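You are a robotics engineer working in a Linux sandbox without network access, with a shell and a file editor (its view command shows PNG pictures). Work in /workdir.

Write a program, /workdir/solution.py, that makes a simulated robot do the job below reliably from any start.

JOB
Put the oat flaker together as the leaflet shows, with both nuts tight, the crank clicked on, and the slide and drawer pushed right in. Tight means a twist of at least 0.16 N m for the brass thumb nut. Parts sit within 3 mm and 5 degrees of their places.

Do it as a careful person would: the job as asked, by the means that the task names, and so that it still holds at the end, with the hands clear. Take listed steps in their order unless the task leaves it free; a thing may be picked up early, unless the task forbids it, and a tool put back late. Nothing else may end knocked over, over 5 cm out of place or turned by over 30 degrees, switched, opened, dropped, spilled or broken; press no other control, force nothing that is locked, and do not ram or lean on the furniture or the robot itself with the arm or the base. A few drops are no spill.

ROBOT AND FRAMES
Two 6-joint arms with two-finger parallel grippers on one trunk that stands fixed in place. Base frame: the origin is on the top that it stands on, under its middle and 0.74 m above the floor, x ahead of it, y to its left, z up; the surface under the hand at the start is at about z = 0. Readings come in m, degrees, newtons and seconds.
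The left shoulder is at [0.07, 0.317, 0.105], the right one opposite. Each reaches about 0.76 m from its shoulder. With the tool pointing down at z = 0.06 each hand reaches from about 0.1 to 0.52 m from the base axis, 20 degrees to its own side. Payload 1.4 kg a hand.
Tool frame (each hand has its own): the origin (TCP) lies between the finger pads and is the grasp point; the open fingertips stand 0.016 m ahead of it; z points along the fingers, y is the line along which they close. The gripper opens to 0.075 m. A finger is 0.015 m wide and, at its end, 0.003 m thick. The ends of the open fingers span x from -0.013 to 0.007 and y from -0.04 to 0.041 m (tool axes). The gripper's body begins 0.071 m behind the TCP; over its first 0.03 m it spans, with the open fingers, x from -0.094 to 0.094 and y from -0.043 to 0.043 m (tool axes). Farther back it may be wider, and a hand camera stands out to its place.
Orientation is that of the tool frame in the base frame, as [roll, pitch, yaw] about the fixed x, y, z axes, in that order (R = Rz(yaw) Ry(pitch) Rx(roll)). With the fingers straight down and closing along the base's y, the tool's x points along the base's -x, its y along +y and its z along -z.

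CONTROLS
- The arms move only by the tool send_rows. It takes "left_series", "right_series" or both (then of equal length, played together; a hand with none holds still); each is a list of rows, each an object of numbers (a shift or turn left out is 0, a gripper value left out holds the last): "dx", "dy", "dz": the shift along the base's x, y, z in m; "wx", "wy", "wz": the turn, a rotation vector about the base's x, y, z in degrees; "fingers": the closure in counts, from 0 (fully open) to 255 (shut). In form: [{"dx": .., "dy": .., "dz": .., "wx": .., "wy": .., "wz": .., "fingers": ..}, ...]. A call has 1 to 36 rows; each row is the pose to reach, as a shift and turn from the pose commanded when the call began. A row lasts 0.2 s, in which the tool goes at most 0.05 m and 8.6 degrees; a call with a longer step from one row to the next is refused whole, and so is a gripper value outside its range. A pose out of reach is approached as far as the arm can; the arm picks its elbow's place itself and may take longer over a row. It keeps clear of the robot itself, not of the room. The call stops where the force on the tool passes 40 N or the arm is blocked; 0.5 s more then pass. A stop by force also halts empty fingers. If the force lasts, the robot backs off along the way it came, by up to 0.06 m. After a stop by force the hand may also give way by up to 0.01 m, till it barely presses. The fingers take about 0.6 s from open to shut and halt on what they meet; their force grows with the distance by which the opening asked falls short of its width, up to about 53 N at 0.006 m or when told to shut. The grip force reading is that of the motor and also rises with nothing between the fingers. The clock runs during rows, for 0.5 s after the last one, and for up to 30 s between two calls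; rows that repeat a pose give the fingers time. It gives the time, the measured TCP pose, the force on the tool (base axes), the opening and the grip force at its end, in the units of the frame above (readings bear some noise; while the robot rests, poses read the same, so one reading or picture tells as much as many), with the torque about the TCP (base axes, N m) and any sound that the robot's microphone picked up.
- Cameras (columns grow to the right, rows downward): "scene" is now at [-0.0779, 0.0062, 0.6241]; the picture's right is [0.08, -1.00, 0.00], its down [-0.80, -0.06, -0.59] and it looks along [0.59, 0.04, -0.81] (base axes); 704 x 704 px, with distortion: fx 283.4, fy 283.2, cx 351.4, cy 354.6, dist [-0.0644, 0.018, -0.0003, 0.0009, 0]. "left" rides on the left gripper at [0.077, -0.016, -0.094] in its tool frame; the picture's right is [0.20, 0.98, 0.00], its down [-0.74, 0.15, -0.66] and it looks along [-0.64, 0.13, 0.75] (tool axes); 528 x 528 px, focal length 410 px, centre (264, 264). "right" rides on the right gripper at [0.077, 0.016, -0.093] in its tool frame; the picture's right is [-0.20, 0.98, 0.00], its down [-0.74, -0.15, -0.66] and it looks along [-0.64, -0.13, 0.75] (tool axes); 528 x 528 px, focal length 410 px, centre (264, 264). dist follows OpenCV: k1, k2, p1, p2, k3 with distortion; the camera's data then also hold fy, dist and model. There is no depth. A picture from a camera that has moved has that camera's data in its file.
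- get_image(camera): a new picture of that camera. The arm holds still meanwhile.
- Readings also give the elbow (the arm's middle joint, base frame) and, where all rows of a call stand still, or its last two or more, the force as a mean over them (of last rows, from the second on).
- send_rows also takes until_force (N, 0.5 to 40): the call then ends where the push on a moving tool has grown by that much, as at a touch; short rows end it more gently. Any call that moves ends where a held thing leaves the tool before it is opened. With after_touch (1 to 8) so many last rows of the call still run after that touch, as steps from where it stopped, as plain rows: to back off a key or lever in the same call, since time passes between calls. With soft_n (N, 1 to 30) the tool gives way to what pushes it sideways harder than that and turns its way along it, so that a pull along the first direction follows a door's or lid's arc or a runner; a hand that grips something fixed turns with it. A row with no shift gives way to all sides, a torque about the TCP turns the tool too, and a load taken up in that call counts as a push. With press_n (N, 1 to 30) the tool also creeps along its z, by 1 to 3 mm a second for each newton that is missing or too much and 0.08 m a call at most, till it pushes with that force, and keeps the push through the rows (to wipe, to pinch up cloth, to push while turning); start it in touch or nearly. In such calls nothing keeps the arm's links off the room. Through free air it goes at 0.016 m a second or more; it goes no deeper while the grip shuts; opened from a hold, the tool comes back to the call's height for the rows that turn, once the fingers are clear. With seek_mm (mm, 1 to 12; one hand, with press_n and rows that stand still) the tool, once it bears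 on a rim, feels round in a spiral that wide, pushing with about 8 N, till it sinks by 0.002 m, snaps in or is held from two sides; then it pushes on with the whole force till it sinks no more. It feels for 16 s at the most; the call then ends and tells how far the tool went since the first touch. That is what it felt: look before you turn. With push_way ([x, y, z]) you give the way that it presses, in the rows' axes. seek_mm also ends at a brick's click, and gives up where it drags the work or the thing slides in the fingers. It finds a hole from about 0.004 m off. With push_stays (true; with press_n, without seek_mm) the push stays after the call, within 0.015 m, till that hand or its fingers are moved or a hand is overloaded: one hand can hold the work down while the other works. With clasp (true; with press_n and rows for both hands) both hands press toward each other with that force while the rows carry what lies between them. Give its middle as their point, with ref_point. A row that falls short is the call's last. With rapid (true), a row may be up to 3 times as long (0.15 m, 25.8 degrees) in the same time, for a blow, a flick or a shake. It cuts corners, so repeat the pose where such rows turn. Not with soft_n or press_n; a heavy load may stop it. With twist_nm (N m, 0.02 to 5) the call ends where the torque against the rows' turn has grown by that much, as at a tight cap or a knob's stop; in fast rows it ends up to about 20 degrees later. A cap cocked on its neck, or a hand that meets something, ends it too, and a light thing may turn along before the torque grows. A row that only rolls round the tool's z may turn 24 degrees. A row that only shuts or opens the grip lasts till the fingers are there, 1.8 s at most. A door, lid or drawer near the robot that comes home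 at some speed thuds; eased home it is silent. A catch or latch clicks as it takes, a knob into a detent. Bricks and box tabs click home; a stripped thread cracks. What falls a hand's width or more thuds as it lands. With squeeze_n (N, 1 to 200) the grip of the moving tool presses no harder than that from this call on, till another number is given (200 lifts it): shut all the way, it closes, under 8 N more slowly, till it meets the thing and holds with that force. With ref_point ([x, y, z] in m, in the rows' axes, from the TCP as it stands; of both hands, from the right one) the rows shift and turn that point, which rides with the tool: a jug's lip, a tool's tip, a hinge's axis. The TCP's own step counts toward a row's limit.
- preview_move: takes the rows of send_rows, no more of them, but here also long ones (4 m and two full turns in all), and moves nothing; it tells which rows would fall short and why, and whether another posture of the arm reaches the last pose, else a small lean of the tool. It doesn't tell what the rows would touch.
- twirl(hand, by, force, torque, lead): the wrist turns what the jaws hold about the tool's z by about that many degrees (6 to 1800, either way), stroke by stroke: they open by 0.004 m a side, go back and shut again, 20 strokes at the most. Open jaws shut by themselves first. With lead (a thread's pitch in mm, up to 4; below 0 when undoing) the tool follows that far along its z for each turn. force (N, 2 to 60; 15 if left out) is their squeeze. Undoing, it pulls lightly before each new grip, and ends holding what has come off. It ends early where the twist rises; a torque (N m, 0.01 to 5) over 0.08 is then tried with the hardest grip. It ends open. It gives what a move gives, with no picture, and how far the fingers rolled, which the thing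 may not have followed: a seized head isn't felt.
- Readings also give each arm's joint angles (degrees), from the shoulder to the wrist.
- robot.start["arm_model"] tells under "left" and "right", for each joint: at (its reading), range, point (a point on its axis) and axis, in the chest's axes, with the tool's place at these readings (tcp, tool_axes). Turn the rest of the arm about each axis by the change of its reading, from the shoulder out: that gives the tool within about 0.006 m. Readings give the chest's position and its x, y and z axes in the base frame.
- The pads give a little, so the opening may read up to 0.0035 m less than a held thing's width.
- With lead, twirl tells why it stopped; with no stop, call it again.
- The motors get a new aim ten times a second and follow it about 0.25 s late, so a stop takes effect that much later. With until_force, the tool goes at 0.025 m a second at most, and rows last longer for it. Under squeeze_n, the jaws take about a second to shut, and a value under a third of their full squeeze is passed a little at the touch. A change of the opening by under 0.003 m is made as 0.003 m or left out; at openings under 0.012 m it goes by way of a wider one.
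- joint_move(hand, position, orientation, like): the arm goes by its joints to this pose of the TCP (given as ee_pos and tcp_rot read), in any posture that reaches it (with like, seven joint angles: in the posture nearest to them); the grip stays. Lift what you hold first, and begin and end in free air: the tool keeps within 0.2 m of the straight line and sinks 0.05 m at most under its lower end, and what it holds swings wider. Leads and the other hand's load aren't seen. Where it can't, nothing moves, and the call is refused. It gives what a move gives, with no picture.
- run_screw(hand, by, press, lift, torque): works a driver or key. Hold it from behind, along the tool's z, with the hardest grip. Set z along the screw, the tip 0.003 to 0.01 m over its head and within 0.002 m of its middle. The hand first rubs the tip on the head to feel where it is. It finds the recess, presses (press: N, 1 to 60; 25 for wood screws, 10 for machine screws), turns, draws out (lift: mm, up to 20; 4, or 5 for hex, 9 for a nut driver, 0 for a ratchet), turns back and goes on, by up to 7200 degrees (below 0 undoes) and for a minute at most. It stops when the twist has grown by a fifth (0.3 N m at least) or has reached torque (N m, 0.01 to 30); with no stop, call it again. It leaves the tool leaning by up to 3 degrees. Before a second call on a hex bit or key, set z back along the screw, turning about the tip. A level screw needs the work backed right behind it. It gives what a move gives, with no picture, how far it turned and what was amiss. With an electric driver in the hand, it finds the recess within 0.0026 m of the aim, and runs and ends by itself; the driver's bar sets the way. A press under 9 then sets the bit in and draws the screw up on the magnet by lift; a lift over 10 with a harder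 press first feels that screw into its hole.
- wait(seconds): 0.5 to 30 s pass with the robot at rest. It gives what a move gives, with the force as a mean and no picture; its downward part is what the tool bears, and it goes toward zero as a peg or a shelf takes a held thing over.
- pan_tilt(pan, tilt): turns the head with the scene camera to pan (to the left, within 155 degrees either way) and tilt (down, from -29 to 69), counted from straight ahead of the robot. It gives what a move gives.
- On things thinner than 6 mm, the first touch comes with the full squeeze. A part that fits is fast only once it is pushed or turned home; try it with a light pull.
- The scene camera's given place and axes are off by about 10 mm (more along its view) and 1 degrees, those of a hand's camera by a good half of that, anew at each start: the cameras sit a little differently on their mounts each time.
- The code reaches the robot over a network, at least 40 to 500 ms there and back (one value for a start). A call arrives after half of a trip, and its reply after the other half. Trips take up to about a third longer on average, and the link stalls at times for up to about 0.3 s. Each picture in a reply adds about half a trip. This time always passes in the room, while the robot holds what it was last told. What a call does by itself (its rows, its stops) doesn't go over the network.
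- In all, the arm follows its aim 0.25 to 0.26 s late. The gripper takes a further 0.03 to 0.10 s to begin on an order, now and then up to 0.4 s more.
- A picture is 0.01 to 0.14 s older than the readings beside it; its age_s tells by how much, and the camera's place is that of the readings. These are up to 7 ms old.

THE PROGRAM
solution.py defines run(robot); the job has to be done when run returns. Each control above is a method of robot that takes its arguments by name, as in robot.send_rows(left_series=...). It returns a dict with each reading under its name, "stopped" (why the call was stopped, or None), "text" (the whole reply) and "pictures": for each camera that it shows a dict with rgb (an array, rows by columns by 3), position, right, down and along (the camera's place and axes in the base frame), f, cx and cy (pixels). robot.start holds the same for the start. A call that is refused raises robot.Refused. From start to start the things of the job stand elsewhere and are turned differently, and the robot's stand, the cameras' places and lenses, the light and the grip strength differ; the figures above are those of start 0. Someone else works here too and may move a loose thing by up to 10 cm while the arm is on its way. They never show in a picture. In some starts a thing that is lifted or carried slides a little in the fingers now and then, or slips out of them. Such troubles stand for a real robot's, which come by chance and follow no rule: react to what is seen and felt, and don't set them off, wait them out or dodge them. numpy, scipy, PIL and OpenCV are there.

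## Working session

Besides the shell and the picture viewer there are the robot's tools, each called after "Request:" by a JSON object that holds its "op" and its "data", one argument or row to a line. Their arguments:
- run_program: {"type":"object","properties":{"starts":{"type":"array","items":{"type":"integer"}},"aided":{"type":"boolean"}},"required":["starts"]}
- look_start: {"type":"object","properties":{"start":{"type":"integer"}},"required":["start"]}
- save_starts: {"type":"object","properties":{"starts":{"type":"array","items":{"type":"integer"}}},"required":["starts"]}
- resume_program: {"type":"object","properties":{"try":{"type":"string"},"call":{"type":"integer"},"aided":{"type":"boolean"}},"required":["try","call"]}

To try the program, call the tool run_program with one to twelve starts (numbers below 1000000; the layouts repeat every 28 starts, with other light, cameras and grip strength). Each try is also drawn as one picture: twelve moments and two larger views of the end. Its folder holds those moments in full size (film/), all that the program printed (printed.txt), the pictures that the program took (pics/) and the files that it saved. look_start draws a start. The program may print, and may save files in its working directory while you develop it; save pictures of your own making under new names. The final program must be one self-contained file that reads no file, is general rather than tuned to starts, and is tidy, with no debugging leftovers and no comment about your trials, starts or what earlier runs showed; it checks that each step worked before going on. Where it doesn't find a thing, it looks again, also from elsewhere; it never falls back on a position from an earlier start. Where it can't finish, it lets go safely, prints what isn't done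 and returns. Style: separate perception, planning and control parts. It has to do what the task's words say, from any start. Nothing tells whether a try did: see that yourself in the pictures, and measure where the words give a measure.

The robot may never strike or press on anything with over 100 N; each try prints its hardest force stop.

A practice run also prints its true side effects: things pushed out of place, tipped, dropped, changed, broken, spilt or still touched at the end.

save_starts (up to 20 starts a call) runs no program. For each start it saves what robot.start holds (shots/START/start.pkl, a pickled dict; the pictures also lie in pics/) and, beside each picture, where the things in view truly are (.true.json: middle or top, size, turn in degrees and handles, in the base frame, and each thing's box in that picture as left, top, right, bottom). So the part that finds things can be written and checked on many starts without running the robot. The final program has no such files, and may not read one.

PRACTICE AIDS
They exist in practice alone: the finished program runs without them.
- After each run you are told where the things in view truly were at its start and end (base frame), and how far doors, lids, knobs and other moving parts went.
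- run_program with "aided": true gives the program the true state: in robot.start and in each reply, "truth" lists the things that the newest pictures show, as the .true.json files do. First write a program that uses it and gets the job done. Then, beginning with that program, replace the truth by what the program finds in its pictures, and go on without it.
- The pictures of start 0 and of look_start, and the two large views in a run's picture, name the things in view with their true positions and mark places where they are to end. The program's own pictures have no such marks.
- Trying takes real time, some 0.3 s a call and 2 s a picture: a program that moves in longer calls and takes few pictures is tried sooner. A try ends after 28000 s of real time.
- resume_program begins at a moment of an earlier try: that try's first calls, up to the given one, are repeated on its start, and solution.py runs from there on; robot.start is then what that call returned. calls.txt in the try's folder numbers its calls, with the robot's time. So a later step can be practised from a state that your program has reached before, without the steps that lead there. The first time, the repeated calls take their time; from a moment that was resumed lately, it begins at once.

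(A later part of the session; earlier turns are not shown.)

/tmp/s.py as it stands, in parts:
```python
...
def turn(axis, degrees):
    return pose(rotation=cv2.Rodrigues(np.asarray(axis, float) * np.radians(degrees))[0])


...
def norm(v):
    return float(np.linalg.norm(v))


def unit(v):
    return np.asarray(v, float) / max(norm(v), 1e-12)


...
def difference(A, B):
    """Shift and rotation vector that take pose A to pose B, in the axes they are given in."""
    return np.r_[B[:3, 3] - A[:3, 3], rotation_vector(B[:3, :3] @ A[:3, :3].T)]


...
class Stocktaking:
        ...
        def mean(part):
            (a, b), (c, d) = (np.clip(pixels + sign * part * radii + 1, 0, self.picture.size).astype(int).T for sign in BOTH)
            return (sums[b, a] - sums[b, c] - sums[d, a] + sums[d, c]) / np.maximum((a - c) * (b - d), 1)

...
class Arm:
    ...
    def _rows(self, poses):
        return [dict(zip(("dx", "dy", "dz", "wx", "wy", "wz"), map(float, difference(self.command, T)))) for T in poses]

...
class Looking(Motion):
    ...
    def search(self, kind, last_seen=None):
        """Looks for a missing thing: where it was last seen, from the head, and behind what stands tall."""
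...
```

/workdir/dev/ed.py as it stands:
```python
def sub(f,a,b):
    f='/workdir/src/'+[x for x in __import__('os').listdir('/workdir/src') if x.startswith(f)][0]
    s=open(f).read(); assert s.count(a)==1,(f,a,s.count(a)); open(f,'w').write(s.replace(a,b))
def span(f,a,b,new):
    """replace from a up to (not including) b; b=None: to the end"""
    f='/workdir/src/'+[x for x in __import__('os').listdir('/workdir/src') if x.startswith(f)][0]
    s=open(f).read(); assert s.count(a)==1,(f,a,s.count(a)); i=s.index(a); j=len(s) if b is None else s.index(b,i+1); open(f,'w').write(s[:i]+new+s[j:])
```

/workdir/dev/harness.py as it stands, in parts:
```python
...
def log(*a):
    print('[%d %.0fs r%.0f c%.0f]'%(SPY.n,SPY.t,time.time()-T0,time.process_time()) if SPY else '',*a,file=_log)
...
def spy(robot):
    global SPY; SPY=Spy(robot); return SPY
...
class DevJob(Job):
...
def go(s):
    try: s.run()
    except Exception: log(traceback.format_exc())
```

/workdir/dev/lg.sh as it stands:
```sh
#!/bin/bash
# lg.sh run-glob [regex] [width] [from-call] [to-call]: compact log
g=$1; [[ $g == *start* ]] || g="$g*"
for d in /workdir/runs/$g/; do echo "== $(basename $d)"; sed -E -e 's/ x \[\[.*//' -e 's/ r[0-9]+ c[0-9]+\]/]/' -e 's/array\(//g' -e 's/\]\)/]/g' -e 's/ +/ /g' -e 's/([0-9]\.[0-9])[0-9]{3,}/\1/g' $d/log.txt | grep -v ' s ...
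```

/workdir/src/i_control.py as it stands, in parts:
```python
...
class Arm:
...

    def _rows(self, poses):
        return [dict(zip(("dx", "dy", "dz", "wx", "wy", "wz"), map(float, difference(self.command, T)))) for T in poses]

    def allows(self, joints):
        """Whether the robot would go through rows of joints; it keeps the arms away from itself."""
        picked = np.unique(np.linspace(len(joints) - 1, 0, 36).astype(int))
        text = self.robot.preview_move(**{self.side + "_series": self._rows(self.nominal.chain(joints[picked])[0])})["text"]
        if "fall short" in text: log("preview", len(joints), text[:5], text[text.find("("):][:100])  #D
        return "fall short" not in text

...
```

Request:
{"op": "run_program", "data": {
  "starts": [41,42,43,44,45,46,47,66]
}}

```text
start 41: the program ran to its end; ended at 1981 s after 1259 calls; force stops 1, the hardest at 47 N; side effects: none; picture: runs/047_start41/film.png
truly, at the start (base frame, m): bronze bush middle [0.219, 0.042, 0.011], turned 91.0 degrees; bronze bush middle [0.295, 0.146, 0.011], turned -124.0 degrees; bronze bush middle [0.273, 0.378, 0.011], turned 135.0 degrees; bronze bush middle [0.443, -0.021, 0.011], turned -45.0 degrees; long roller middle [0.432, 0.161, 0.024], turned -180.0 degrees; short roller middle [0.494, 0.167, 0.024], turned 0.0 degrees; clear guard middle [0.19, 0.23, 0.035], turned -121.0 degrees; bearing clamp middle [0.337, 0.287, 0.012], turned 112.0 degrees; clear guard middle [0.231, 0.205, 0.035], turned -121.0 degrees; bearing clamp middle [0.4, 0.358, 0.012], turned 110.0 degrees; oat hopper middle [0.495, -0.298, 0.056], turned -173.0 degrees; feed slide middle [0.197, -0.317, 0.009], turned -57.0 degrees; hopper lid middle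 [0.437, -0.522, 0.02], turned -17.0 degrees; flake drawer middle [0.139, -0.477, 0.029], turned 83.0 degrees; brass thumb nut middle [0.214, -0.157, 0.008], turned -56.0 degrees; brass thumb nut middle [0.156, -0.238, 0.008], turned -135.0 degrees
truly, at the end (base frame, m): bronze bush middle [0.334, -0.049, 0.119], turned 90.0 degrees; bronze bush middle [0.365, -0.049, 0.119], turned 90.0 degrees; long roller middle [0.335, -0.105, 0.118], turned 180.0 degrees; short roller middle [0.365, -0.1, 0.118], turned 0.0 degrees; clear guard middle [0.312, -0.1, 0.108], turned 90.0 degrees; bearing clamp middle [0.349, -0.049, 0.136], turned 91.0 degrees; bearing clamp middle [0.35, -0.151, 0.136], turned 90.0 degrees; oat hopper middle [0.35, -0.099, 0.188], turned -90.0 degrees; feed slide middle [0.339, -0.099, 0.167], turned -90.0 degrees; hopper lid middle [0.349, -0.098, 0.257], turned 90.0 degrees; flake drawer middle [0.33, -0.099, 0.047], turned -90.0 degrees; brass thumb nut middle [0.35, -0.049, 0.156], turned -77.0 degrees; flaker crank middle [0.335, -0.215, 0.081], turned 1.0 degrees
The flaker is put together.

start 42: the program ran to its end; ended at 481 s after 365 calls; force stops 1, the hardest at 51 N; side effects: none; picture: runs/047_start42/film.png
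truly, at the start (base frame, m): bronze bush middle [0.221, 0.018, 0.011], turned 155.0 degrees; bronze bush middle [0.202, 0.104, 0.011], turned -105.0 degrees; bronze bush middle [0.518, 0.112, 0.011], turned -46.0 degrees; bronze bush middle [0.54, 0.027, 0.011], turned 53.0 degrees; long roller middle [0.399, 0.228, 0.024], turned -151.0 degrees; short roller middle [0.45, 0.264, 0.024], turned 29.0 degrees; clear guard middle [0.228, 0.275, 0.035], turned -73.0 degrees; bearing clamp middle [0.458, 0.476, 0.012], turned -67.0 degrees; clear guard middle [0.274, 0.289, 0.035], turned -73.0 degrees; bearing clamp middle [0.357, 0.47, 0.012], turned -175.0 degrees; oat hopper middle [0.609, -0.094, 0.056], turned -157.0 degrees; feed slide middle [0.304, -0.319, 0.009], turned -170.0 degrees; hopper lid middle [0.482, -0.366, 0.02], turned -90.0 degrees; flake drawer middle [0.168, -0.423, 0.029], turned 47.0 degrees; brass thumb nut middle [0.191, -0.055, 0.008], turned 87.0 degrees; brass thumb nut middle [0.111, -0.17, 0.008], turned 59.0 degrees
truly, at the end (base frame, m): bronze bush middle [0.365, 0.051, 0.119], turned -90.0 degrees; bronze bush middle [0.335, -0.051, 0.119], turned -90.0 degrees; bronze bush middle [0.335, 0.051, 0.119], turned -90.0 degrees; bronze bush middle [0.366, -0.051, 0.119], turned -90.0 degrees; long roller middle [0.55, -0.053, 0.015], turned 145.0 degrees; short roller middle [0.509, 0.153, 0.015], turned -137.0 degrees; clear guard middle [0.228, 0.275, 0.035], turned -73.0 degrees; bearing clamp middle [0.458, 0.476, 0.012], turned -67.0 degrees; clear guard middle [0.274, 0.289, 0.035], turned -73.0 degrees; bearing clamp middle [0.357, 0.47, 0.012], turned -175.0 degrees; oat hopper middle [0.609, -0.094, 0.056], turned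 -157.0 degrees; feed slide middle [0.304, -0.319, 0.009], turned -170.0 degrees; hopper lid middle [0.482, -0.366, 0.02], turned -90.0 degrees; flake drawer middle [0.168, -0.423, 0.029], turned 47.0 degrees; brass thumb nut middle [0.191, -0.055, 0.008], turned 87.0 degrees; brass thumb nut middle [0.111, -0.17, 0.008], turned 59.0 degrees
Gave up: the left arm has no way there.
Not done: long roller, back guard, front guard, left clamp, right clamp, left nut, right nut, crank, hopper, slide, drawer, lid.

start 43: the program ran to its end; ended at 627 s after 406 calls; force stops 0; side effects: none; picture: runs/047_start43/film.png
truly, at the start (base frame, m): bronze bush middle [0.202, 0.216, 0.011], turned 31.0 degrees; bronze bush middle [0.555, -0.074, 0.011], turned -51.0 degrees; bronze bush middle [0.427, -0.094, 0.011], turned 68.0 degrees; long roller middle [0.448, 0.132, 0.024], turned 178.0 degrees; short roller middle [0.511, 0.136, 0.024], turned -2.0 degrees; clear guard middle [0.287, 0.317, 0.035], turned -105.0 degrees; bearing clamp middle [0.496, 0.46, 0.012], turned -173.0 degrees; clear guard middle [0.334, 0.305, 0.035], turned -105.0 degrees; oat hopper middle [0.522, -0.21, 0.056], turned -176.0 degrees; feed slide middle [0.355, -0.268, 0.009], turned -58.0 degrees; hopper lid middle [0.477, -0.427, 0.02], turned -89.0 degrees; flake drawer middle [0.322, -0.419, 0.029], turned 29.0 degrees; brass thumb nut middle [0.149, -0.106, 0.008], turned 104.0 degrees; brass thumb nut middle [0.128, -0.191, 0.008], turned -50.0 degrees; flaker crank middle [0.332, -0.149, 0.01], turned -14.0 degrees; slotted block middle [0.311, 0.311, 0.009], turned -105.0 degrees
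truly, at the end (base frame, m): bronze bush middle [0.335, 0.051, 0.119], turned 90.0 degrees; bronze bush middle [0.335, -0.051, 0.119], turned -90.0 degrees; bronze bush middle [0.366, -0.051, 0.119], turned -90.0 degrees; bronze bush middle [0.366, 0.051, 0.119], turned -89.0 degrees; long roller middle [0.564, 0.139, 0.015], turned -156.0 degrees; short roller middle [0.507, 0.112, 0.015], turned 69.0 degrees; clear guard middle [0.287, 0.317, 0.035], turned -105.0 degrees; bearing clamp middle [0.496, 0.46, 0.012], turned -173.0 degrees; clear guard middle [0.334, 0.305, 0.035], turned -105.0 degrees; bearing clamp middle [0.258, 0.452, 0.012], turned -142.0 degrees; oat hopper middle [0.522, -0.21, 0.056], turned -176.0 degrees; feed slide middle [0.355, -0.268, 0.009], turned -58.0 degrees; hopper lid middle [0.477, -0.427, 0.02], turned -89.0 degrees; flake drawer middle [0.322, -0.419, 0.029], turned 29.0 degrees; brass thumb nut middle [0.149, -0.106, 0.008], turned 104.0 degrees; brass thumb nut middle [0.128, -0.191, 0.008], turned -50.0 degrees
Gave up: the left arm has no way there.
Not done: long roller, back guard, front guard, left clamp, right clamp, left nut, right nut, crank, hopper, slide, drawer, lid.

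start 44: the program ran to its end; ended at 639 s after 546 calls; force stops 0; side effects: flaker guard2 is still touched; picture: runs/047_start44/film.png
truly, at the start (base frame, m): bronze bush middle [0.162, 0.149, 0.011], turned 32.0 degrees; bronze bush middle [0.254, 0.206, 0.011], turned -108.0 degrees; bronze bush middle [0.468, 0.038, 0.011], turned 79.0 degrees; bronze bush middle [0.457, 0.405, 0.011], turned -159.0 degrees; long roller middle [0.434, 0.17, 0.024], turned -169.0 degrees; short roller middle [0.494, 0.188, 0.024], turned 11.0 degrees; clear guard middle [0.354, 0.324, 0.035], turned -90.0 degrees; bearing clamp middle [0.259, 0.35, 0.012], turned 135.0 degrees; clear guard middle [0.402, 0.324, 0.035], turned -90.0 degrees; oat hopper middle [0.461, -0.175, 0.056], turned -173.0 degrees; feed slide middle [0.321, -0.31, 0.009], turned 51.0 degrees; hopper lid middle [0.563, -0.343, 0.02], turned -79.0 degrees; flake drawer middle [0.283, -0.439, 0.029], turned -98.0 degrees; brass thumb nut middle [0.191, -0.179, 0.008], turned 128.0 degrees; brass thumb nut middle [0.164, -0.232, 0.008], turned -99.0 degrees; flaker crank middle [0.307, -0.202, 0.01], turned 3.0 degrees
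truly, at the end (base frame, m): bronze bush middle [0.335, 0.051, 0.119], turned 90.0 degrees; bronze bush middle [0.365, -0.051, 0.119], turned 90.0 degrees; bronze bush middle [0.365, 0.051, 0.119], turned 90.0 degrees; bronze bush middle [0.335, -0.051, 0.119], turned 90.0 degrees; long roller middle [0.335, -0.005, 0.118], turned 180.0 degrees; short roller middle [0.365, 0.0, 0.118], turned 0.0 degrees; clear guard middle [0.41, 0.496, 0.002], turned -91.0 degrees; bearing clamp middle [0.259, 0.35, 0.012], turned 135.0 degrees; clear guard middle [0.098, 0.638, 0.211], turned -92.0 degrees; bearing clamp middle [0.247, 0.439, 0.012], turned -9.0 degrees; oat hopper middle [0.461, -0.175, 0.056], turned -173.0 degrees; feed slide middle [0.321, -0.31, 0.009], turned 51.0 degrees; hopper lid middle [0.563, -0.343, 0.02], turned -79.0 degrees; flake drawer middle [0.283, -0.439, 0.029], turned -98.0 degrees; brass thumb nut middle [0.191, -0.179, 0.008], turned 128.0 degrees; brass thumb nut middle [0.428, -0.388, 0.008], turned -104.0 degrees
Gave up: there is no room to put the guard down.
Not done: back guard, front guard, left clamp, right clamp, left nut, right nut, crank, hopper, slide, drawer, lid.
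Could not stand clear: there is no room to put the guard down.

start 45: the program ran to its end; ended at 908 s after 531 calls; force stops 0; side effects: none; picture: runs/047_start45/film.png
truly, at the start (base frame, m): bronze bush middle [0.148, 0.212, 0.011], turned 77.0 degrees; bronze bush middle [0.202, 0.07, 0.011], turned 133.0 degrees; bronze bush middle [0.1, 0.018, 0.011], turned 116.0 degrees; bronze bush middle [0.279, 0.289, 0.011], turned -68.0 degrees; long roller middle [0.428, 0.155, 0.024], turned -147.0 degrees; short roller middle [0.477, 0.194, 0.024], turned 33.0 degrees; clear guard middle [0.377, 0.34, 0.035], turned -91.0 degrees; bearing clamp middle [0.25, 0.37, 0.012], turned -103.0 degrees; clear guard middle [0.425, 0.339, 0.035], turned -91.0 degrees; bearing clamp middle [0.251, 0.522, 0.012], turned -96.0 degrees; oat hopper middle [0.508, -0.292, 0.056], turned 100.0 degrees; feed slide middle [0.214, -0.31, 0.009], turned 70.0 degrees; hopper lid middle [0.422, -0.459, 0.02], turned 109.0 degrees; flake drawer middle [0.217, -0.455, 0.029], turned 128.0 degrees; brass thumb nut middle [0.174, -0.173, 0.008], turned 46.0 degrees; brass thumb nut middle [0.269, -0.174, 0.008], turned -64.0 degrees
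truly, at the end (base frame, m): bronze bush middle [0.335, 0.051, 0.119], turned 90.0 degrees; bronze bush middle [0.366, 0.051, 0.119], turned -90.0 degrees; bronze bush middle [0.366, -0.051, 0.119], turned 90.0 degrees; bronze bush middle [0.335, -0.051, 0.119], turned -90.0 degrees; long roller middle [0.552, 0.123, 0.015], turned -173.0 degrees; short roller middle [0.366, 0.001, 0.118], turned -180.0 degrees; clear guard middle [0.377, 0.34, 0.035], turned -91.0 degrees; bearing clamp middle [0.25, 0.37, 0.012], turned -103.0 degrees; clear guard middle [0.425, 0.339, 0.035], turned -91.0 degrees; bearing clamp middle [0.251, 0.522, 0.012], turned -96.0 degrees; oat hopper middle [0.508, -0.292, 0.056], turned 100.0 degrees; feed slide middle [0.214, -0.31, 0.009], turned 70.0 degrees; hopper lid middle [0.422, -0.459, 0.02], turned 109.0 degrees; flake drawer middle [0.217, -0.455, 0.029], turned 128.0 degrees; brass thumb nut middle [0.174, -0.173, 0.008], turned 46.0 degrees; brass thumb nut middle [0.269, -0.174, 0.008], turned -64.0 degrees
Gave up: the left arm has no way there.
Not done: long roller, back guard, front guard, left clamp, right clamp, left nut, right nut, crank, hopper, slide, drawer, lid.

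start 46: the program ran to its end; ended at 2014 s after 1574 calls; force stops 0; side effects: none; picture: runs/047_start46/film.png
truly, at the start (base frame, m): bronze bush middle [0.093, 0.137, 0.011], turned 165.0 degrees; bronze bush middle [0.341, 0.38, 0.011], turned 108.0 degrees; bronze bush middle [0.319, 0.295, 0.011], turned -48.0 degrees; bronze bush middle [0.354, 0.079, 0.011], turned -24.0 degrees; long roller middle [0.449, 0.14, 0.024], turned 174.0 degrees; short roller middle [0.511, 0.139, 0.024], turned -6.0 degrees; clear guard middle [0.234, 0.155, 0.035], turned -100.0 degrees; bearing clamp middle [0.48, 0.311, 0.012], turned 81.0 degrees; clear guard middle [0.281, 0.147, 0.035], turned -100.0 degrees; bearing clamp middle [0.405, 0.351, 0.012], turned 26.0 degrees; oat hopper middle [0.571, -0.194, 0.056], turned -120.0 degrees; feed slide middle [0.27, -0.373, 0.009], turned 31.0 degrees; hopper lid middle [0.532, -0.426, 0.02], turned -116.0 degrees; flake drawer middle [0.357, -0.577, 0.029], turned 154.0 degrees; brass thumb nut middle [0.233, -0.094, 0.008], turned -36.0 degrees; brass thumb nut middle [0.184, -0.172, 0.008], turned 74.0 degrees
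truly, at the end (base frame, m): bronze bush middle [0.365, -0.049, 0.119], turned 90.0 degrees; bronze bush middle [0.335, -0.049, 0.119], turned 90.0 degrees; long roller middle [0.335, -0.105, 0.118], turned -180.0 degrees; short roller middle [0.365, -0.099, 0.118], turned -180.0 degrees; clear guard middle [0.312, -0.1, 0.108], turned -90.0 degrees; bearing clamp middle [0.35, -0.05, 0.136], turned 90.0 degrees; bearing clamp middle [0.35, -0.151, 0.136], turned -90.0 degrees; oat hopper middle [0.349, -0.1, 0.188], turned -90.0 degrees; feed slide middle [0.336, -0.1, 0.167], turned -90.0 degrees; hopper lid middle [0.532, -0.426, 0.02], turned -116.0 degrees; flake drawer middle [0.33, -0.101, 0.047], turned -90.0 degrees; brass thumb nut middle [0.35, -0.049, 0.156], turned -67.0 degrees; flaker crank middle [0.335, -0.215, 0.081], turned 1.0 degrees
Gave up: the right arm has no way there.
Not done: lid.

start 47: the program ran to its end; ended at 809 s after 578 calls; force stops 0; side effects: none; picture: runs/047_start47/film.png
truly, at the start (base frame, m): bronze bush middle [0.294, 0.176, 0.011], turned -137.0 degrees; bronze bush middle [0.187, 0.132, 0.011], turned 37.0 degrees; bronze bush middle [0.252, 0.263, 0.011], turned -39.0 degrees; long roller middle [0.403, 0.271, 0.024], turned -180.0 degrees; short roller middle [0.465, 0.277, 0.024], turned 0.0 degrees; clear guard middle [0.263, 0.361, 0.035], turned -88.0 degrees; bearing clamp middle [0.498, 0.147, 0.012], turned 16.0 degrees; clear guard middle [0.311, 0.362, 0.035], turned -88.0 degrees; bearing clamp middle [0.392, 0.493, 0.012], turned -114.0 degrees; oat hopper middle [0.561, -0.115, 0.056], turned -142.0 degrees; feed slide middle [0.248, -0.282, 0.009], turned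 160.0 degrees; hopper lid middle [0.554, -0.285, 0.02], turned -95.0 degrees; flake drawer middle [0.252, -0.497, 0.029], turned 86.0 degrees; brass thumb nut middle [0.229, -0.172, 0.008], turned -159.0 degrees; brass thumb nut middle [0.108, -0.19, 0.008], turned 137.0 degrees; flaker crank middle [0.396, -0.148, 0.01], turned 19.0 degrees
truly, at the end (base frame, m): bronze bush middle [0.365, 0.051, 0.119], turned -90.0 degrees; bronze bush middle [0.335, -0.051, 0.119], turned -90.0 degrees; bronze bush middle [0.366, -0.051, 0.119], turned 90.0 degrees; bronze bush middle [0.335, 0.051, 0.119], turned -90.0 degrees; long roller middle [0.335, -0.005, 0.118], turned -180.0 degrees; short roller middle [0.366, 0.0, 0.118], turned -180.0 degrees; clear guard middle [0.247, 0.501, 0.002], turned -91.0 degrees; bearing clamp middle [0.498, 0.147, 0.012], turned 16.0 degrees; clear guard middle [0.236, 0.464, 0.006], turned -23.0 degrees; bearing clamp middle [0.392, 0.493, 0.012], turned -114.0 degrees; oat hopper middle [0.561, -0.115, 0.056], turned -142.0 degrees; feed slide middle [0.248, -0.282, 0.009], turned 160.0 degrees; hopper lid middle [0.554, -0.285, 0.02], turned -95.0 degrees; flake drawer middle [0.252, -0.497, 0.029], turned 86.0 degrees; brass thumb nut middle [0.229, -0.172, 0.008], turned -159.0 degrees; brass thumb nut middle [0.108, -0.19, 0.008], turned 137.0 degrees
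Gave up: the right arm has no way there.
Not done: back guard, front guard, left clamp, right clamp, left nut, right nut, crank, hopper, slide, drawer, lid.

start 66: the program ran to its end; ended at 2142 s after 1366 calls; force stops 0; side effects: none; picture: runs/047_start66/film.png
truly, at the start (base frame, m): bronze bush middle [0.413, 0.337, 0.011], turned -59.0 degrees; bronze bush middle [0.228, 0.097, 0.011], turned 179.0 degrees; bronze bush middle [0.478, -0.035, 0.011], turned -59.0 degrees; bronze bush middle [0.197, 0.0, 0.011], turned 48.0 degrees; long roller middle [0.454, 0.15, 0.024], turned -174.0 degrees; short roller middle [0.516, 0.162, 0.024], turned 6.0 degrees; clear guard middle [0.33, 0.237, 0.035], turned -79.0 degrees; clear guard middle [0.377, 0.247, 0.035], turned -79.0 degrees; bearing clamp middle [0.498, 0.338, 0.012], turned 158.0 degrees; oat hopper middle [0.492, -0.168, 0.056], turned 150.0 degrees; feed slide middle [0.211, -0.377, 0.009], turned -71.0 degrees; hopper lid middle [0.466, -0.366, 0.02], turned -93.0 degrees; flake drawer middle [0.256, -0.542, 0.029], turned -48.0 degrees; brass thumb nut middle [0.092, -0.085, 0.008], turned -55.0 degrees; brass thumb nut middle [0.282, -0.11, 0.008], turned 71.0 degrees; flaker crank middle [0.33, -0.2, 0.01], turned -2.0 degrees
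truly, at the end (base frame, m): long roller middle [0.334, -0.005, 0.118], turned 180.0 degrees; short roller middle [0.365, 0.0, 0.118], turned -180.0 degrees; bearing clamp middle [0.349, -0.051, 0.136], turned 90.0 degrees; clear guard middle [0.312, 0.0, 0.108], turned -90.0 degrees; bearing clamp middle [0.349, 0.051, 0.136], turned 90.0 degrees; oat hopper middle [0.35, 0.001, 0.188], turned -90.0 degrees; feed slide middle [0.338, 0.0, 0.167], turned -90.0 degrees; hopper lid middle [0.349, 0.001, 0.257], turned 0.0 degrees; flake drawer middle [0.33, 0.0, 0.047], turned -90.0 degrees; brass thumb nut middle [0.35, -0.051, 0.156], turned -122.0 degrees; brass thumb nut middle [0.35, 0.051, 0.156], turned 65.0 degrees; flaker crank middle [0.334, -0.115, 0.081], turned 178.0 degrees; follower middle [0.275, -0.975, 0.02], turned -90.0 degrees
The flaker is put together.
```

```bash
cd /workdir; dev/lg.sh 047 'TROUBLE|GAVE' 90 | awk '/^==/{print;next} {k=$0; sub(/^\[[^]]*\] /,"",k); if(k!=p) print; p=k}'; dev/lg.sh 047_start42 'preview|moves|TROUBLE|CHECK|stopped' 190 150 | head -30
```

```text
== 047_start41
[184 276s] TROUBLE front left bush an arm was stopped: left hand out of reach, approached 
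[779 1268s] TROUBLE crank the right arm has no way there
[865 1427s] TROUBLE hopper the hopper is no longer where it lay
[876 1443s] TROUBLE hopper the hopper is not where it lay
[1160 1793s] TROUBLE drawer the right arm has no way there
== 047_start42
[75 107s] TROUBLE back left bush the bush is no longer where it lay
[84 110s] TROUBLE back left bush the bush is not where it lay
[87 110s] TROUBLE back left bush the left arm has no way there
[181 246s] TROUBLE front left bush an arm was stopped: left hand out of reach, approached 
[329 449s] TROUBLE long roller the long roller sits badly
[339 471s] TROUBLE long roller the long roller is not in its place
[342 471s] TROUBLE long roller the left arm has no way there
[363 471s] GAVE UP Traceback (most recent call last):
== 047_start43
[230 359s] TROUBLE front right bush an arm was stopped: stopped in row 6 (right hand): the
[377 616s] TROUBLE long roller the long roller is not in its place
[380 616s] TROUBLE long roller the left arm has no way there
[404 616s] GAVE UP Traceback (most recent call last):
== 047_start44
[453 583s] TROUBLE back guard the left arm has no way there
[496 603s] TROUBLE back guard there is no room to put the guard down
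[499 603s] TROUBLE back guard the left arm has no way there
[520 603s] TROUBLE back guard there is no room to put the guard down
[523 603s] TROUBLE back guard the left arm has no way there
[544 603s] TROUBLE back guard there is no room to put the guard down
[544 603s] GAVE UP Traceback (most recent call last):
== 047_start45
[243 390s] TROUBLE front right bush the bush does not go in
[327 523s] TROUBLE long roller the long roller sits badly
[344 559s] TROUBLE long roller the fingers missed the long roller
[392 662s] TROUBLE long roller the long roller is not in its place
[517 893s] TROUBLE long roller the left arm has no way there
[529 893s] GAVE UP Traceback (most recent call last):
== 047_start46
[78 113s] TROUBLE back left bush an arm was stopped: stopped in row 9 (left hand): the hel
[98 140s] TROUBLE back left bush the left arm has no way there
[291 274s] TROUBLE back left bush the bush is no longer where it lay
[307 292s] TROUBLE back left bush the bush is not where it lay
[324 325s] TROUBLE back left bush the hand cannot get at the bush
[422 450s] TROUBLE front left bush an arm was stopped: left hand out of reach, approached 
[443 471s] TROUBLE front left bush the left arm has no way there
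[524 563s] TROUBLE front right bush the left arm has no way there
[670 746s] TROUBLE back guard the hand cannot get at the guard
[761 869s] TROUBLE right clamp the left arm has no way there
[1353 1688s] TROUBLE hopper the right arm has no way there
[1476 1849s] TROUBLE drawer the right arm has no way there
[1543 1946s] TROUBLE lid the lid is not where it lay
[1548 1958s] TROUBLE lid the right arm has no way there
[1572 1958s] GAVE UP Traceback (most recent call last):
== 047_start47
[271 404s] TROUBLE short roller the left arm has no way there
[351 512s] TROUBLE back guard the left arm has no way there
[382 547s] TROUBLE back guard the guard is not where it lay
[542 764s] TROUBLE back guard the left arm has no way there
[559 790s] TROUBLE back guard the guard is not where it lay
[564 793s] TROUBLE back guard the right arm has no way there
[576 793s] GAVE UP Traceback (most recent call last):
== 047_start66
[209 318s] TROUBLE front right bush an arm was stopped: left hand out of reach, approached
[937 1469s] TROUBLE drawer the right arm has no way there
[1044 1629s] TROUBLE drawer the drawer does not go in
== 047_start42
[155 209s] moves bush [519.93 109.82 10.55] [('left', 64, [ 0.34, -0. , -0.94], [332.07, 48.96])]
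[180 244s] call send_rows {} stopped: None | left hand out of reach, approached as far as the arm can: row 12 (row 12: the arm would meet the other arm; short by 0.004 m and 6.0 degrees)
[181 246s] TROUBLE front left bush an arm was stopped: left hand out of reach, approached as far as the arm can
[192 261s] moves bush [237.67 503.33 10.55] [('left', 58, [ 0.64, -0.01, -0.77], [332.07, 48.96])]
[211 283s] CHECKPOINT front left bush
[221 302s] moves bush [202.5 101.71 10.55] [('right', 77, [ 0.17, 0. , -0.98], [330.97, -53.63])]
[244 338s] CHECKPOINT front right bush
[253 349s] moves short roller [451.32 261.07 24.01] [('left', 12, [ 0.24, -0.34, -0.91], [362.61, -2.69])]
[275 375s] CHECKPOINT short roller
[279 379s] moves long roller [399.05 224.57 24. ] [('left', 702, [ 0.9 , -0.35, -0.24], [331.51, -2.36])]
[318 431s] call send_rows {} stopped: stopped in row 12 (left hand): the force on the tool passed its limit at 51 N (the readings are from after the stop); the commanded pose is now the meas
[329 449s] TROUBLE long roller the long roller sits badly
[339 471s] TROUBLE long roller the long roller is not in its place
[340 471s] preview 31 left (row 25: joint 4 at its end (1 is at the shoulder); short by 0.034 m and 290.0 degrees; another post
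[341 471s] preview 31 left (row 25: joint 4 at its end (1 is at the shoulder); short by 0.034 m and 290.0 degrees; another post
[342 471s] preview 31 left (row 25: joint 4 at its end (1 is at the shoulder); short by 0.034 m and 290.0 degrees; another post
[342 471s] TROUBLE long roller the left arm has no way there
[343 471s] preview 31 left (row 25: joint 4 at its end (1 is at the shoulder); short by 0.034 m and 290.0 degrees; another post
[344 471s] preview 31 left (row 25: joint 4 at its end (1 is at the shoulder); short by 0.034 m and 290.0 degrees; another post
[345 471s] preview 31 left (row 25: joint 4 at its end (1 is at the shoulder); short by 0.034 m and 290.0 degrees; another post
[345 471s] TROUBLE long roller the left arm has no way there
[346 471s] preview 31 left (row 25: joint 4 at its end (1 is at the shoulder); short by 0.034 m and 290.0 degrees; another post
[347 471s] preview 31 left (row 25: joint 4 at its end (1 is at the shoulder); short by 0.034 m and 290.0 degrees; another post
[348 471s] preview 31 left (row 25: joint 4 at its end (1 is at the shoulder); short by 0.034 m and 290.0 degrees; another post
[348 471s] TROUBLE long roller the left arm has no way there
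[349 471s] preview 31 left (row 25: joint 4 at its end (1 is at the shoulder); short by 0.034 m and 290.0 degrees; another post
[350 471s] preview 31 left (row 25: joint 4 at its end (1 is at the shoulder); short by 0.034 m and 290.0 degrees; another post
[351 471s] preview 31 left (row 25: joint 4 at its end (1 is at the shoulder); short by 0.034 m and 290.0 degrees; another post
[351 471s] TROUBLE long roller the left arm has no way there
```

```bash
cd /workdir; cat runs/047*/log.txt | grep ' preview ' | sed -E 's/^\[[^]]*\] preview [0-9]+ //; s/row [0-9]+: //; s/short by [0-9.]+ m and //' | awk '{d=0; for(i=1;i<=NF;i++) if($i ~ /^degrees/) d=$(i-1); sub(/;.*/,""); print $0, (d>100?"BIG":"small")}' | sort | uniq -c | sort -rn; grep -h ' preview ' runs/047_start44/log.txt | head -3 | cut -c1-200; dev/lg.sh 047_start44 'moves|TROUBLE|CHECK|stopped|hover|entered|fit' 150 400 460 | head -40
```

```text
    617 left  (joint 4 at its end (1 is at the shoulder) BIG
    165 right (joint 4 at its end (1 is at the shoulder) BIG
    141 left  (joint 6 at its end (1 is at the shoulder) BIG
     47 right (joint 6 at its end (1 is at the shoulder) BIG
     35 left  (the arm would meet the robot's body small
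     26 right (the arm is stretched BIG
     12 left  (joint 4, 6 at its end (1 is at the shoulder) BIG
     10 right (the arm would meet the robot's body small
      9 left  (the arm is stretched BIG
      7 right (the arm can't take that pose from this posture BIG
      4 right (joint 4, 6 at its end (1 is at the shoulder) BIG
      3 left  (the arm can't take that pose from this posture BIG
[11 19s r30 c9] preview 28 left  (row 26: joint 4 at its end (1 is at the shoulder); short by 0.035 m and 295.0 degrees; another post
[12 19s r31 c9] preview 28 left  (row 26: joint 4 at its end (1 is at the shoulder); short by 0.035 m and 295.0 degrees; another post
[13 19s r31 c9] preview 28 left  (row 26: joint 4 at its end (1 is at the shoulder); short by 0.035 m and 295.0 degrees; another post
== 047_start44
[400 513s] fit sight long roller 0.72/196 frame 0.84/250
[400 513s] hover [-1.46 -0.86 1.13 0.04 0.04 0.11]
[401 515s] entered 2 short 5.1 [ 1.57 0.42 5.12 -0.72 -0.66 0.16] [ 0.4 -0.8 1. ]
[404 518s] fit sight long roller 0.74/196 frame 0.84/253
[404 518s] hover [-1.51 -2.17 0.6 0.02 0.08 0.18]
[405 520s] entered 3 short 4.9 [ 1.55 -1.57 4.85 -0.74 -0.94 0.09] [-0.3 -0.7 -1.3]
[408 523s] fit sight long roller 0.73/196 frame 0.83/253
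[408 523s] hover [-1.4 -3.39 1.53 -0.04 0.03 -0.01]
[409 526s] entered 4 short 4.8 [ 1.9 -1.7 4.8 -0.93 -0.78 0.23] [-0.5 -1.6 0.4]
[412 528s] fit sight long roller 0.74/195 frame 0.83/257
[412 528s] hover [-0.26 -2.03 -0.43 -0.37 0.01 0.16]
[413 531s] entered 5 short 4.8 [ 1.8 -0.71 4.83 -0.99 -0.69 0.14] [ 1.3 -0.1 -2. ]
[416 534s] fit sight long roller 0.72/196 frame 0.84/251
[416 534s] hover [-1.43 -1.63 2.34 0.01 -0.04 0.01]
[417 536s] entered 6 short 4.8 [ 0.53 0.17 4.8 -0.33 -0.29 0.23] [-0.9 -0.7 -0.3]
[420 539s] fit sight long roller 0.70/197 frame 0.84/248
[420 539s] hover [-0.55 -1.47 2.14 -0.05 -0.15 0.22]
[421 541s] entered 7 short 5.5 [ 1.63 1.13 5.48 -0.17 -0.95 0.4 ] [ 0.2 -0.4 -1.2]
[424 544s] fit sight long roller 0.71/195 frame 0.84/246
[424 544s] hover [-1.15 -2.01 2.82 0.55 0.03 -0.06]
[425 546s] entered 8 short 3.5 [ 1.21 0.43 3.51 -0.24 -0.79 0.22] [ 0.3 -0.3 -1. ]
[436 565s] fit inspect long roller 0.75/130 frame 0.84/320
[436 565s] CHECKPOINT long roller
[440 570s] fit locate full guard block full guard block 0.82/229
[443 572s] fit locate guard guard 0.95/187
[443 572s] moves guard [336.2 328.45 34.99] [('left', 37, [ 0.01, -0.5 , -0.87], [375.58, 5.58])]
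[446 578s] fit before grasp guard 0.73/111
[450 583s] fit sight guard 0.79/134
[453 583s] TROUBLE back guard the left arm has no way there
```

```bash
cd /workdir; python3 - <<'E'
exec(open('dev/ed.py').read())
span('i_',"    def _rows(self","    def allows",'''    def _rows(self, poses):
        """Rows that lead through poses; their turns count on past half a turn."""
        steps = [np.zeros(6)]
        for T in poses:
            step = difference(self.command, T)
            steps.append(min(step, step - np.r_[0, 0, 0, 360 * unit(step[3:])], key=lambda each: norm(each - steps[-1])))
        return [dict(zip(("dx", "dy", "dz", "wx", "wy", "wz"), map(float, step))) for step in steps[1:]]

''')
E
cat > dev/tries.py <<'E'
"""tries.py run...: entering attempts per part"""
import sys,glob,re,collections
for run in sys.argv[1:]:
    D=collections.defaultdict(list); H=[]
    for f in sorted(glob.glob(f'/workdir/runs/{run}*/log.txt')):
        n=0
        for l in open(f):
            if re.search(r'\] (entered|pulled) ',l): n+=1
            m=re.search(r'hover \[([^\]]*)',l)
            if m: H.append([float(x) for x in m.group(1).split()][:3])
            m=re.search(r'CHECKPOINT (.*)',l)
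            if m and n: D[m.group(1).split()[-1] if 'roller' not in l else m.group(1)].append(n); n=0
    import numpy as np; H=np.array(H)
    print(run,'hover mean',H.mean(0).round(2),'sd',H.std(0).round(2))
    for k,v in D.items(): print('  ',k,' '.join(map(str,v)))
E
python3 dev/tries.py 040 047
cat > dev/exp1.py <<'E'
exec(open('/workdir/dev/harness.py').read())
def run(robot):
    s=DevJob(spy(robot)); s.until='back left bush'; go(s)
E
```

```text
040 hover mean [-0.92  0.06 -1.9 ] sd [1.41 0.8  1.72]
   bush 1 1 1 3 1 1 1 3 1 1 1 1 1 1 1 1 1 2 1 1 1 1 3 2
   short roller 1 1 1 1 1
   long roller 1 1 1 2
   guard 14 1 1 3 1 1 1
   clamp 1 1 1 1 1 1
   nut 1 1 1 1
047 hover mean [-4.2  -0.07 -1.89] sd [7.02 1.2  2.5 ]
   bush 3 1 3 1 1 1 3 1 1 2 1 1 1 1 1 7 2 1 1 13 1 1 5 1 1 2 3 1 1 1 1 4
   short roller 1 1 1 1 1 1 1 1
   long roller 1 9 5 1 3
   guard 1 2 1 1 1 1
   clamp 1 1 1 1 1 1
   nut 1 6 1 8 1 1
   crank 3 3 1
   hopper 1 1 3
   slide 1 4 12
   drawer 1 1 51
   lid 1 1
```

Request:
{"op": "run_program", "data": {
  "starts": [44]
}}

```text
start 44: the program ran to its end; ended at 94 s after 57 calls; force stops 0; side effects: none; picture: runs/048_start44/film.png
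truly, at the start (base frame, m): bronze bush middle [0.162, 0.149, 0.011], turned 32.0 degrees; bronze bush middle [0.254, 0.206, 0.011], turned -108.0 degrees; bronze bush middle [0.468, 0.038, 0.011], turned 79.0 degrees; bronze bush middle [0.457, 0.405, 0.011], turned -159.0 degrees; long roller middle [0.434, 0.17, 0.024], turned -169.0 degrees; short roller middle [0.494, 0.188, 0.024], turned 11.0 degrees; clear guard middle [0.354, 0.324, 0.035], turned -90.0 degrees; bearing clamp middle [0.259, 0.35, 0.012], turned 135.0 degrees; clear guard middle [0.402, 0.324, 0.035], turned -90.0 degrees; oat hopper middle [0.461, -0.175, 0.056], turned -173.0 degrees; feed slide middle [0.321, -0.31, 0.009], turned 51.0 degrees; hopper lid middle [0.563, -0.343, 0.02], turned -79.0 degrees; flake drawer middle [0.283, -0.439, 0.029], turned -98.0 degrees; brass thumb nut middle [0.191, -0.179, 0.008], turned 128.0 degrees; brass thumb nut middle [0.164, -0.232, 0.008], turned -99.0 degrees; flaker crank middle [0.307, -0.202, 0.01], turned 3.0 degrees
truly, at the end (base frame, m): bronze bush middle [0.162, 0.149, 0.011], turned 32.0 degrees; bronze bush middle [0.254, 0.206, 0.011], turned -108.0 degrees; bronze bush middle [0.468, 0.038, 0.011], turned 79.0 degrees; bronze bush middle [0.457, 0.405, 0.011], turned -159.0 degrees; long roller middle [0.434, 0.17, 0.024], turned -169.0 degrees; short roller middle [0.494, 0.188, 0.024], turned 11.0 degrees; clear guard middle [0.354, 0.324, 0.035], turned -90.0 degrees; bearing clamp middle [0.259, 0.35, 0.012], turned 135.0 degrees; clear guard middle [0.402, 0.324, 0.035], turned -90.0 degrees; bearing clamp middle [0.247, 0.439, 0.012], turned -9.0 degrees; oat hopper middle [0.461, -0.175, 0.056], turned -173.0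 degrees; feed slide middle [0.321, -0.31, 0.009], turned 51.0 degrees; hopper lid middle [0.563, -0.343, 0.02], turned -79.0 degrees; flake drawer middle [0.283, -0.439, 0.029], turned -98.0 degrees; brass thumb nut middle [0.191, -0.179, 0.008], turned 128.0 degrees; brass thumb nut middle [0.164, -0.232, 0.008], turned -99.0 degrees
```

```bash
cd /workdir; dev/lg.sh 048 'preview|frame|Error|Refus' 150; dev/lg.sh 047_start44 'preview' 100 0 70 | wc -l; dev/lg.sh 047_start42 . 140 155 182 | grep -v 'fit '
```

```text
== 048_start44
[57 94s] frame [337.52 5.26] 0.8
SystemError: stop
7
== 047_start42
[155 209s] moves bush [519.93 109.82 10.55] [('left', 64, [ 0.34, -0. , -0.94], [332.07, 48.96])]
[160 215s] closed 30.8 30.8 [ 0.25 -0.17 0. -0.1 -0.11 0.08] [ 3.4 -2.2 2. ]
[167 222s] hover [-2.65 0.16 -2.57 0.23 0.39 -0.13]
[168 226s] entered 0 short 9.4 [-0.01 -0.1 9.63 -0.88 -1.38 -0.09] [-2.9 2.6 1.4]
[171 229s] hover [-0.68 0.63 -2.15 0.18 0.21 -0.22]
[172 232s] entered 1 short 9.6 [-0.96 -0.28 9.74 -0.76 -0.81 -0.09] [-3.7 1.7 2.2]
[179 241s] hover [-2.4 -0.59 -1.67 -0.01 0.06 0.12]
[180 244s] call send_rows {} stopped: None | left hand out of reach, approached as far as the arm can: row 12 (row 12: the arm would meet th
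[181 246s] TROUBLE front left bush an arm was stopped: left hand out of reach, approached as far as the arm can
```

```bash
cd /workdir; cat > dev/hov.py <<'E'
import sys,glob,re,collections,numpy as np
np.set_printoptions(precision=2,suppress=True,linewidth=170)
num=lambda s:[float(x) for x in s.split()]
for run in sys.argv[1:]:
    D=collections.defaultdict(list)
    for f in sorted(glob.glob(f'/workdir/runs/{run}*/log.txt')):
        for l in open(f):
            m=re.search(r'\] moves ([a-z ]+) \[.*?\(\'(\w+)',l)
            if m: part=m.group(1).split()[-1]; side=m.group(2)[0]
            m=re.search(r'hover \[([^\]]*)',l)
            if m: h=num(m.group(1))[:3]
            m=re.search(r'sag \[([^\]]*)',l)
            if m: j=num(m.group(1))
            m=re.search(r'entered (\d+)',l)
            if m: D[part,'first' if m.group(1)=='0' else 'later'].append(h+j)
    for k,v in sorted(D.items()):
        v=np.array(v)
        if len(v)>2: print(run,k,len(v),v.mean(0)[:3].round(1),v.std(0)[:3].round(1),'joints',v.mean(0)[3:],v.std(0)[3:])
E
python3 dev/hov.py 040 047
```

```text
040 ('bush', 'first') 24 [-0.  -0.  -2.4] [1.1 0.6 1.2] joints [ 0.01  0.41 -0.12  0.17  0.03 -0.03] [0.09 0.23 0.25 0.27 0.17 0.18]
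040 ('bush', 'later') 8 [-1.5  0.  -1.3] [1.9 0.4 0.9] joints [ 0.02  0.24 -0.13  0.34 -0.06  0.04] [0.09 0.11 0.17 0.34 0.23 0.29]
040 ('clamp', 'first') 6 [-0.5 -0.4 -3. ] [0.3 0.3 0.8] joints [0.03 0.32 0.14 0.11 0.06 0.1 ] [0.11 0.14 0.08 0.12 0.13 0.2 ]
040 ('guard', 'first') 8 [-1.5 -0.2 -1.8] [1.2 1.4 1.8] joints [-0.08  0.23 -0.16  0.3  -0.   -0.1 ] [0.2  0.39 0.56 0.29 0.11 0.17]
040 ('guard', 'later') 14 [-2.4  0.5 -2.4] [0.8 0.6 1.3] joints [-0.24  0.01  0.23  0.17 -0.15 -0.38] [0.1  0.38 0.39 0.25 0.16 0.13]
040 ('roller', 'first') 10 [-0.6  0.1 -0.6] [1.2 1.  2.3] joints [-0.06  0.11 -0.09  0.15 -0.04 -0.13] [0.23 0.46 0.48 0.31 0.3  0.31]
047 ('bush', 'first') 37 [-0.2  0.2 -2. ] [0.9 0.7 1.8] joints [ 0.04  0.18  0.09 -0.02  0.01 -0.08] [0.16 0.23 0.34 0.37 0.16 0.14]
047 ('bush', 'later') 31 [-0.6  0.6 -1.8] [0.9 0.6 1.6] joints [-0.13 -0.05  0.54 -0.32 -0.31 -0.07] [0.31 0.41 0.79 0.66 0.73 0.2 ]
047 ('clamp', 'first') 6 [-0.8  0.4 -2.5] [0.8 1.1 0.7] joints [ 0.02  0.16  0.27  0.01 -0.   -0.04] [0.15 0.42 0.47 0.27 0.22 0.11]
047 ('crank', 'first') 3 [-0.  -0.1 -0.6] [1.  1.  1.5] joints [-0.11 -0.16  0.3  -0.42 -0.06  0.09] [0.11 0.1  0.2  0.13 0.23 0.09]
047 ('crank', 'later') 4 [-0.1 -0.5 -1.6] [0.6 1.  0.4] joints [-0.15  0.3  -0.06  0.07  0.01 -0.12] [0.19 0.25 0.27 0.27 0.11 0.39]
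047 ('drawer', 'first') 7 [-10.   -0.7  -1.8] [8.2 0.8 1.4] joints [-0.45  0.22 -0.13  0.75  1.49 -0.6 ] [0.21 0.15 0.15 0.7  1.51 0.38]
047 ('drawer', 'later') 46 [-16.6  -0.1  -4.5] [3.2 1.  1.6] joints [-0.63  0.32  0.08  1.24  2.6  -1.02] [0.14 0.15 0.16 0.37 0.56 0.22]
047 ('guard', 'first') 6 [-0.4 -0.2 -2.8] [1.1 1.6 1.3] joints [ 0.03  0.4   0.05 -0.06  0.1  -0.04] [0.25 0.22 0.4  0.21 0.14 0.15]
047 ('hopper', 'first') 3 [ 0.2  0.3 -1.2] [0.2 0.6 0.9] joints [ 0.01  0.56 -0.45  0.31 -0.14  0.02] [0.24 0.12 0.23 0.16 0.32 0.16]
047 ('roller', 'first') 16 [-0.1 -0.6 -0.3] [1.2 1.7 3.6] joints [-0.05  0.22 -0.28  0.14 -0.02 -0.17] [0.24 0.44 0.64 0.49 0.27 0.22]
047 ('roller', 'later') 17 [-1.1 -1.8  2.1] [0.9 1.4 2. ] joints [-0.31  0.18 -0.6   0.27 -0.32 -0.38] [0.12 0.26 0.41 0.56 0.31 0.2 ]
047 ('slide', 'first') 3 [-1.  -0.  -0.2] [0.9 0.7 0.4] joints [0.25 0.07 0.02 0.19 0.21 0.19] [0.22 0.21 0.17 0.3  0.17 0.5 ]
047 ('slide', 'later') 14 [-1.4  0.6 -0.2] [1.1 1.2 1.1] joints [ 0.22  0.03 -0.08  0.2  -0.06  0.14] [0.09 0.14 0.27 0.26 0.18 0.19]
```

```bash
cd /workdir; for r in 040 047; do for d in runs/$r*; do echo -n "$(basename $d | cut -c10-) "; awk '/moves long roller/{on=1; match($0,/\(.*/); s=substr($0,RSTART); gsub(/array\(|\]\)| +/,"",s); printf "%s ",substr(s,1,32)} on&&/entered/{match($0,/short [-0-9.]+/); printf "e%s ",substr($0,RSTART+6,RLENGTH-6)} on&&/sunk/{match($0,/short [-0-9.]+/); printf "s%s ",substr($0,RSTART+6,RLENGTH-6)} on&&/TROUBLE/{printf "T "} /CHECKPOINT long/{on=0}' $d/log.txt | cut -c1-260; echo; done; done | grep -v '^$'
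```

```text
28 ('left',12,[0.91,-0.32,-0.24,[32 e2.4 s3.2 s2.8 s2.5 s2.4 s2.2 s2.4 
29 ('left',14,[0.71,0.02,-0.71,[330 e2.4 s0.9 T T T T T T T T T T 
33 
34 
36 ('left',14,[0.71,-0.,-0.71,[326. e3.3 s3.8 s3.1 s2.8 s3.1 s2.6 s2.3 
38 
39 ('left',14,[0.71,-0.01,-0.71,[33 e-1.0 s3.4 s2.5 s3.1 s2.3 s3.2 s3.6 
40 ('left',12,[0.92,-0.32,-0.24,[34 e5.9 e1.6 s0.9 
41 ('left',14,[0.71,-0.02,-0.71,[32 e2.6 s1.9 s1.9 s2.3 s2.7 s2.9 s2.6 
42 ('left',702,[0.9,-0.35,-0.24,[33 e6.3 e5.2 e2.2 s1.3 s1.4 s1.6 s1.3 s1.4 s1.3 T T T T T T T T T T 
43 ('left',12,[0.91,-0.34,-0.25,[32 e3.3 s3.7 s3.3 s2.8 s3.0 s3.0 s3.1 T T T T T T T T T T 
44 ('left',14,[0.71,0.01,-0.71,[321 e5.5 e5.2 e5.1 e4.9 e4.8 e4.8 e4.8 e5.5 e3.5 s5.7 s4.6 s1.7 s1.4 s2.0 s2.0 
45 ('left',12,[0.92,-0.32,-0.24,[33 e4.7 e0.1 s1.5 s1.1 T ('left',40,[0.68,-0.63,-0.38,[33 T ('left',40,[0.68,-0.63,-0.38,[33 T ('right',47,[0.81,0.36,-0.47,[33 T T T T T T T 
46 ('left',14,[0.71,-0.02,-0.71,[33 e19.0 e18.0 e19.2 e18.8 e0.3 s2.7 s2.8 s3.0 s2.9 s2.7 s2.9 
47 ('left',14,[0.71,0.,-0.71,[334.0 e2.7 s3.9 s3.9 s2.2 s1.1 
66 ('left',12,[0.91,-0.35,-0.24,[34 e6.5 e6.5 e4.0 s2.0 s1.2 s1.2 s0.9 
```

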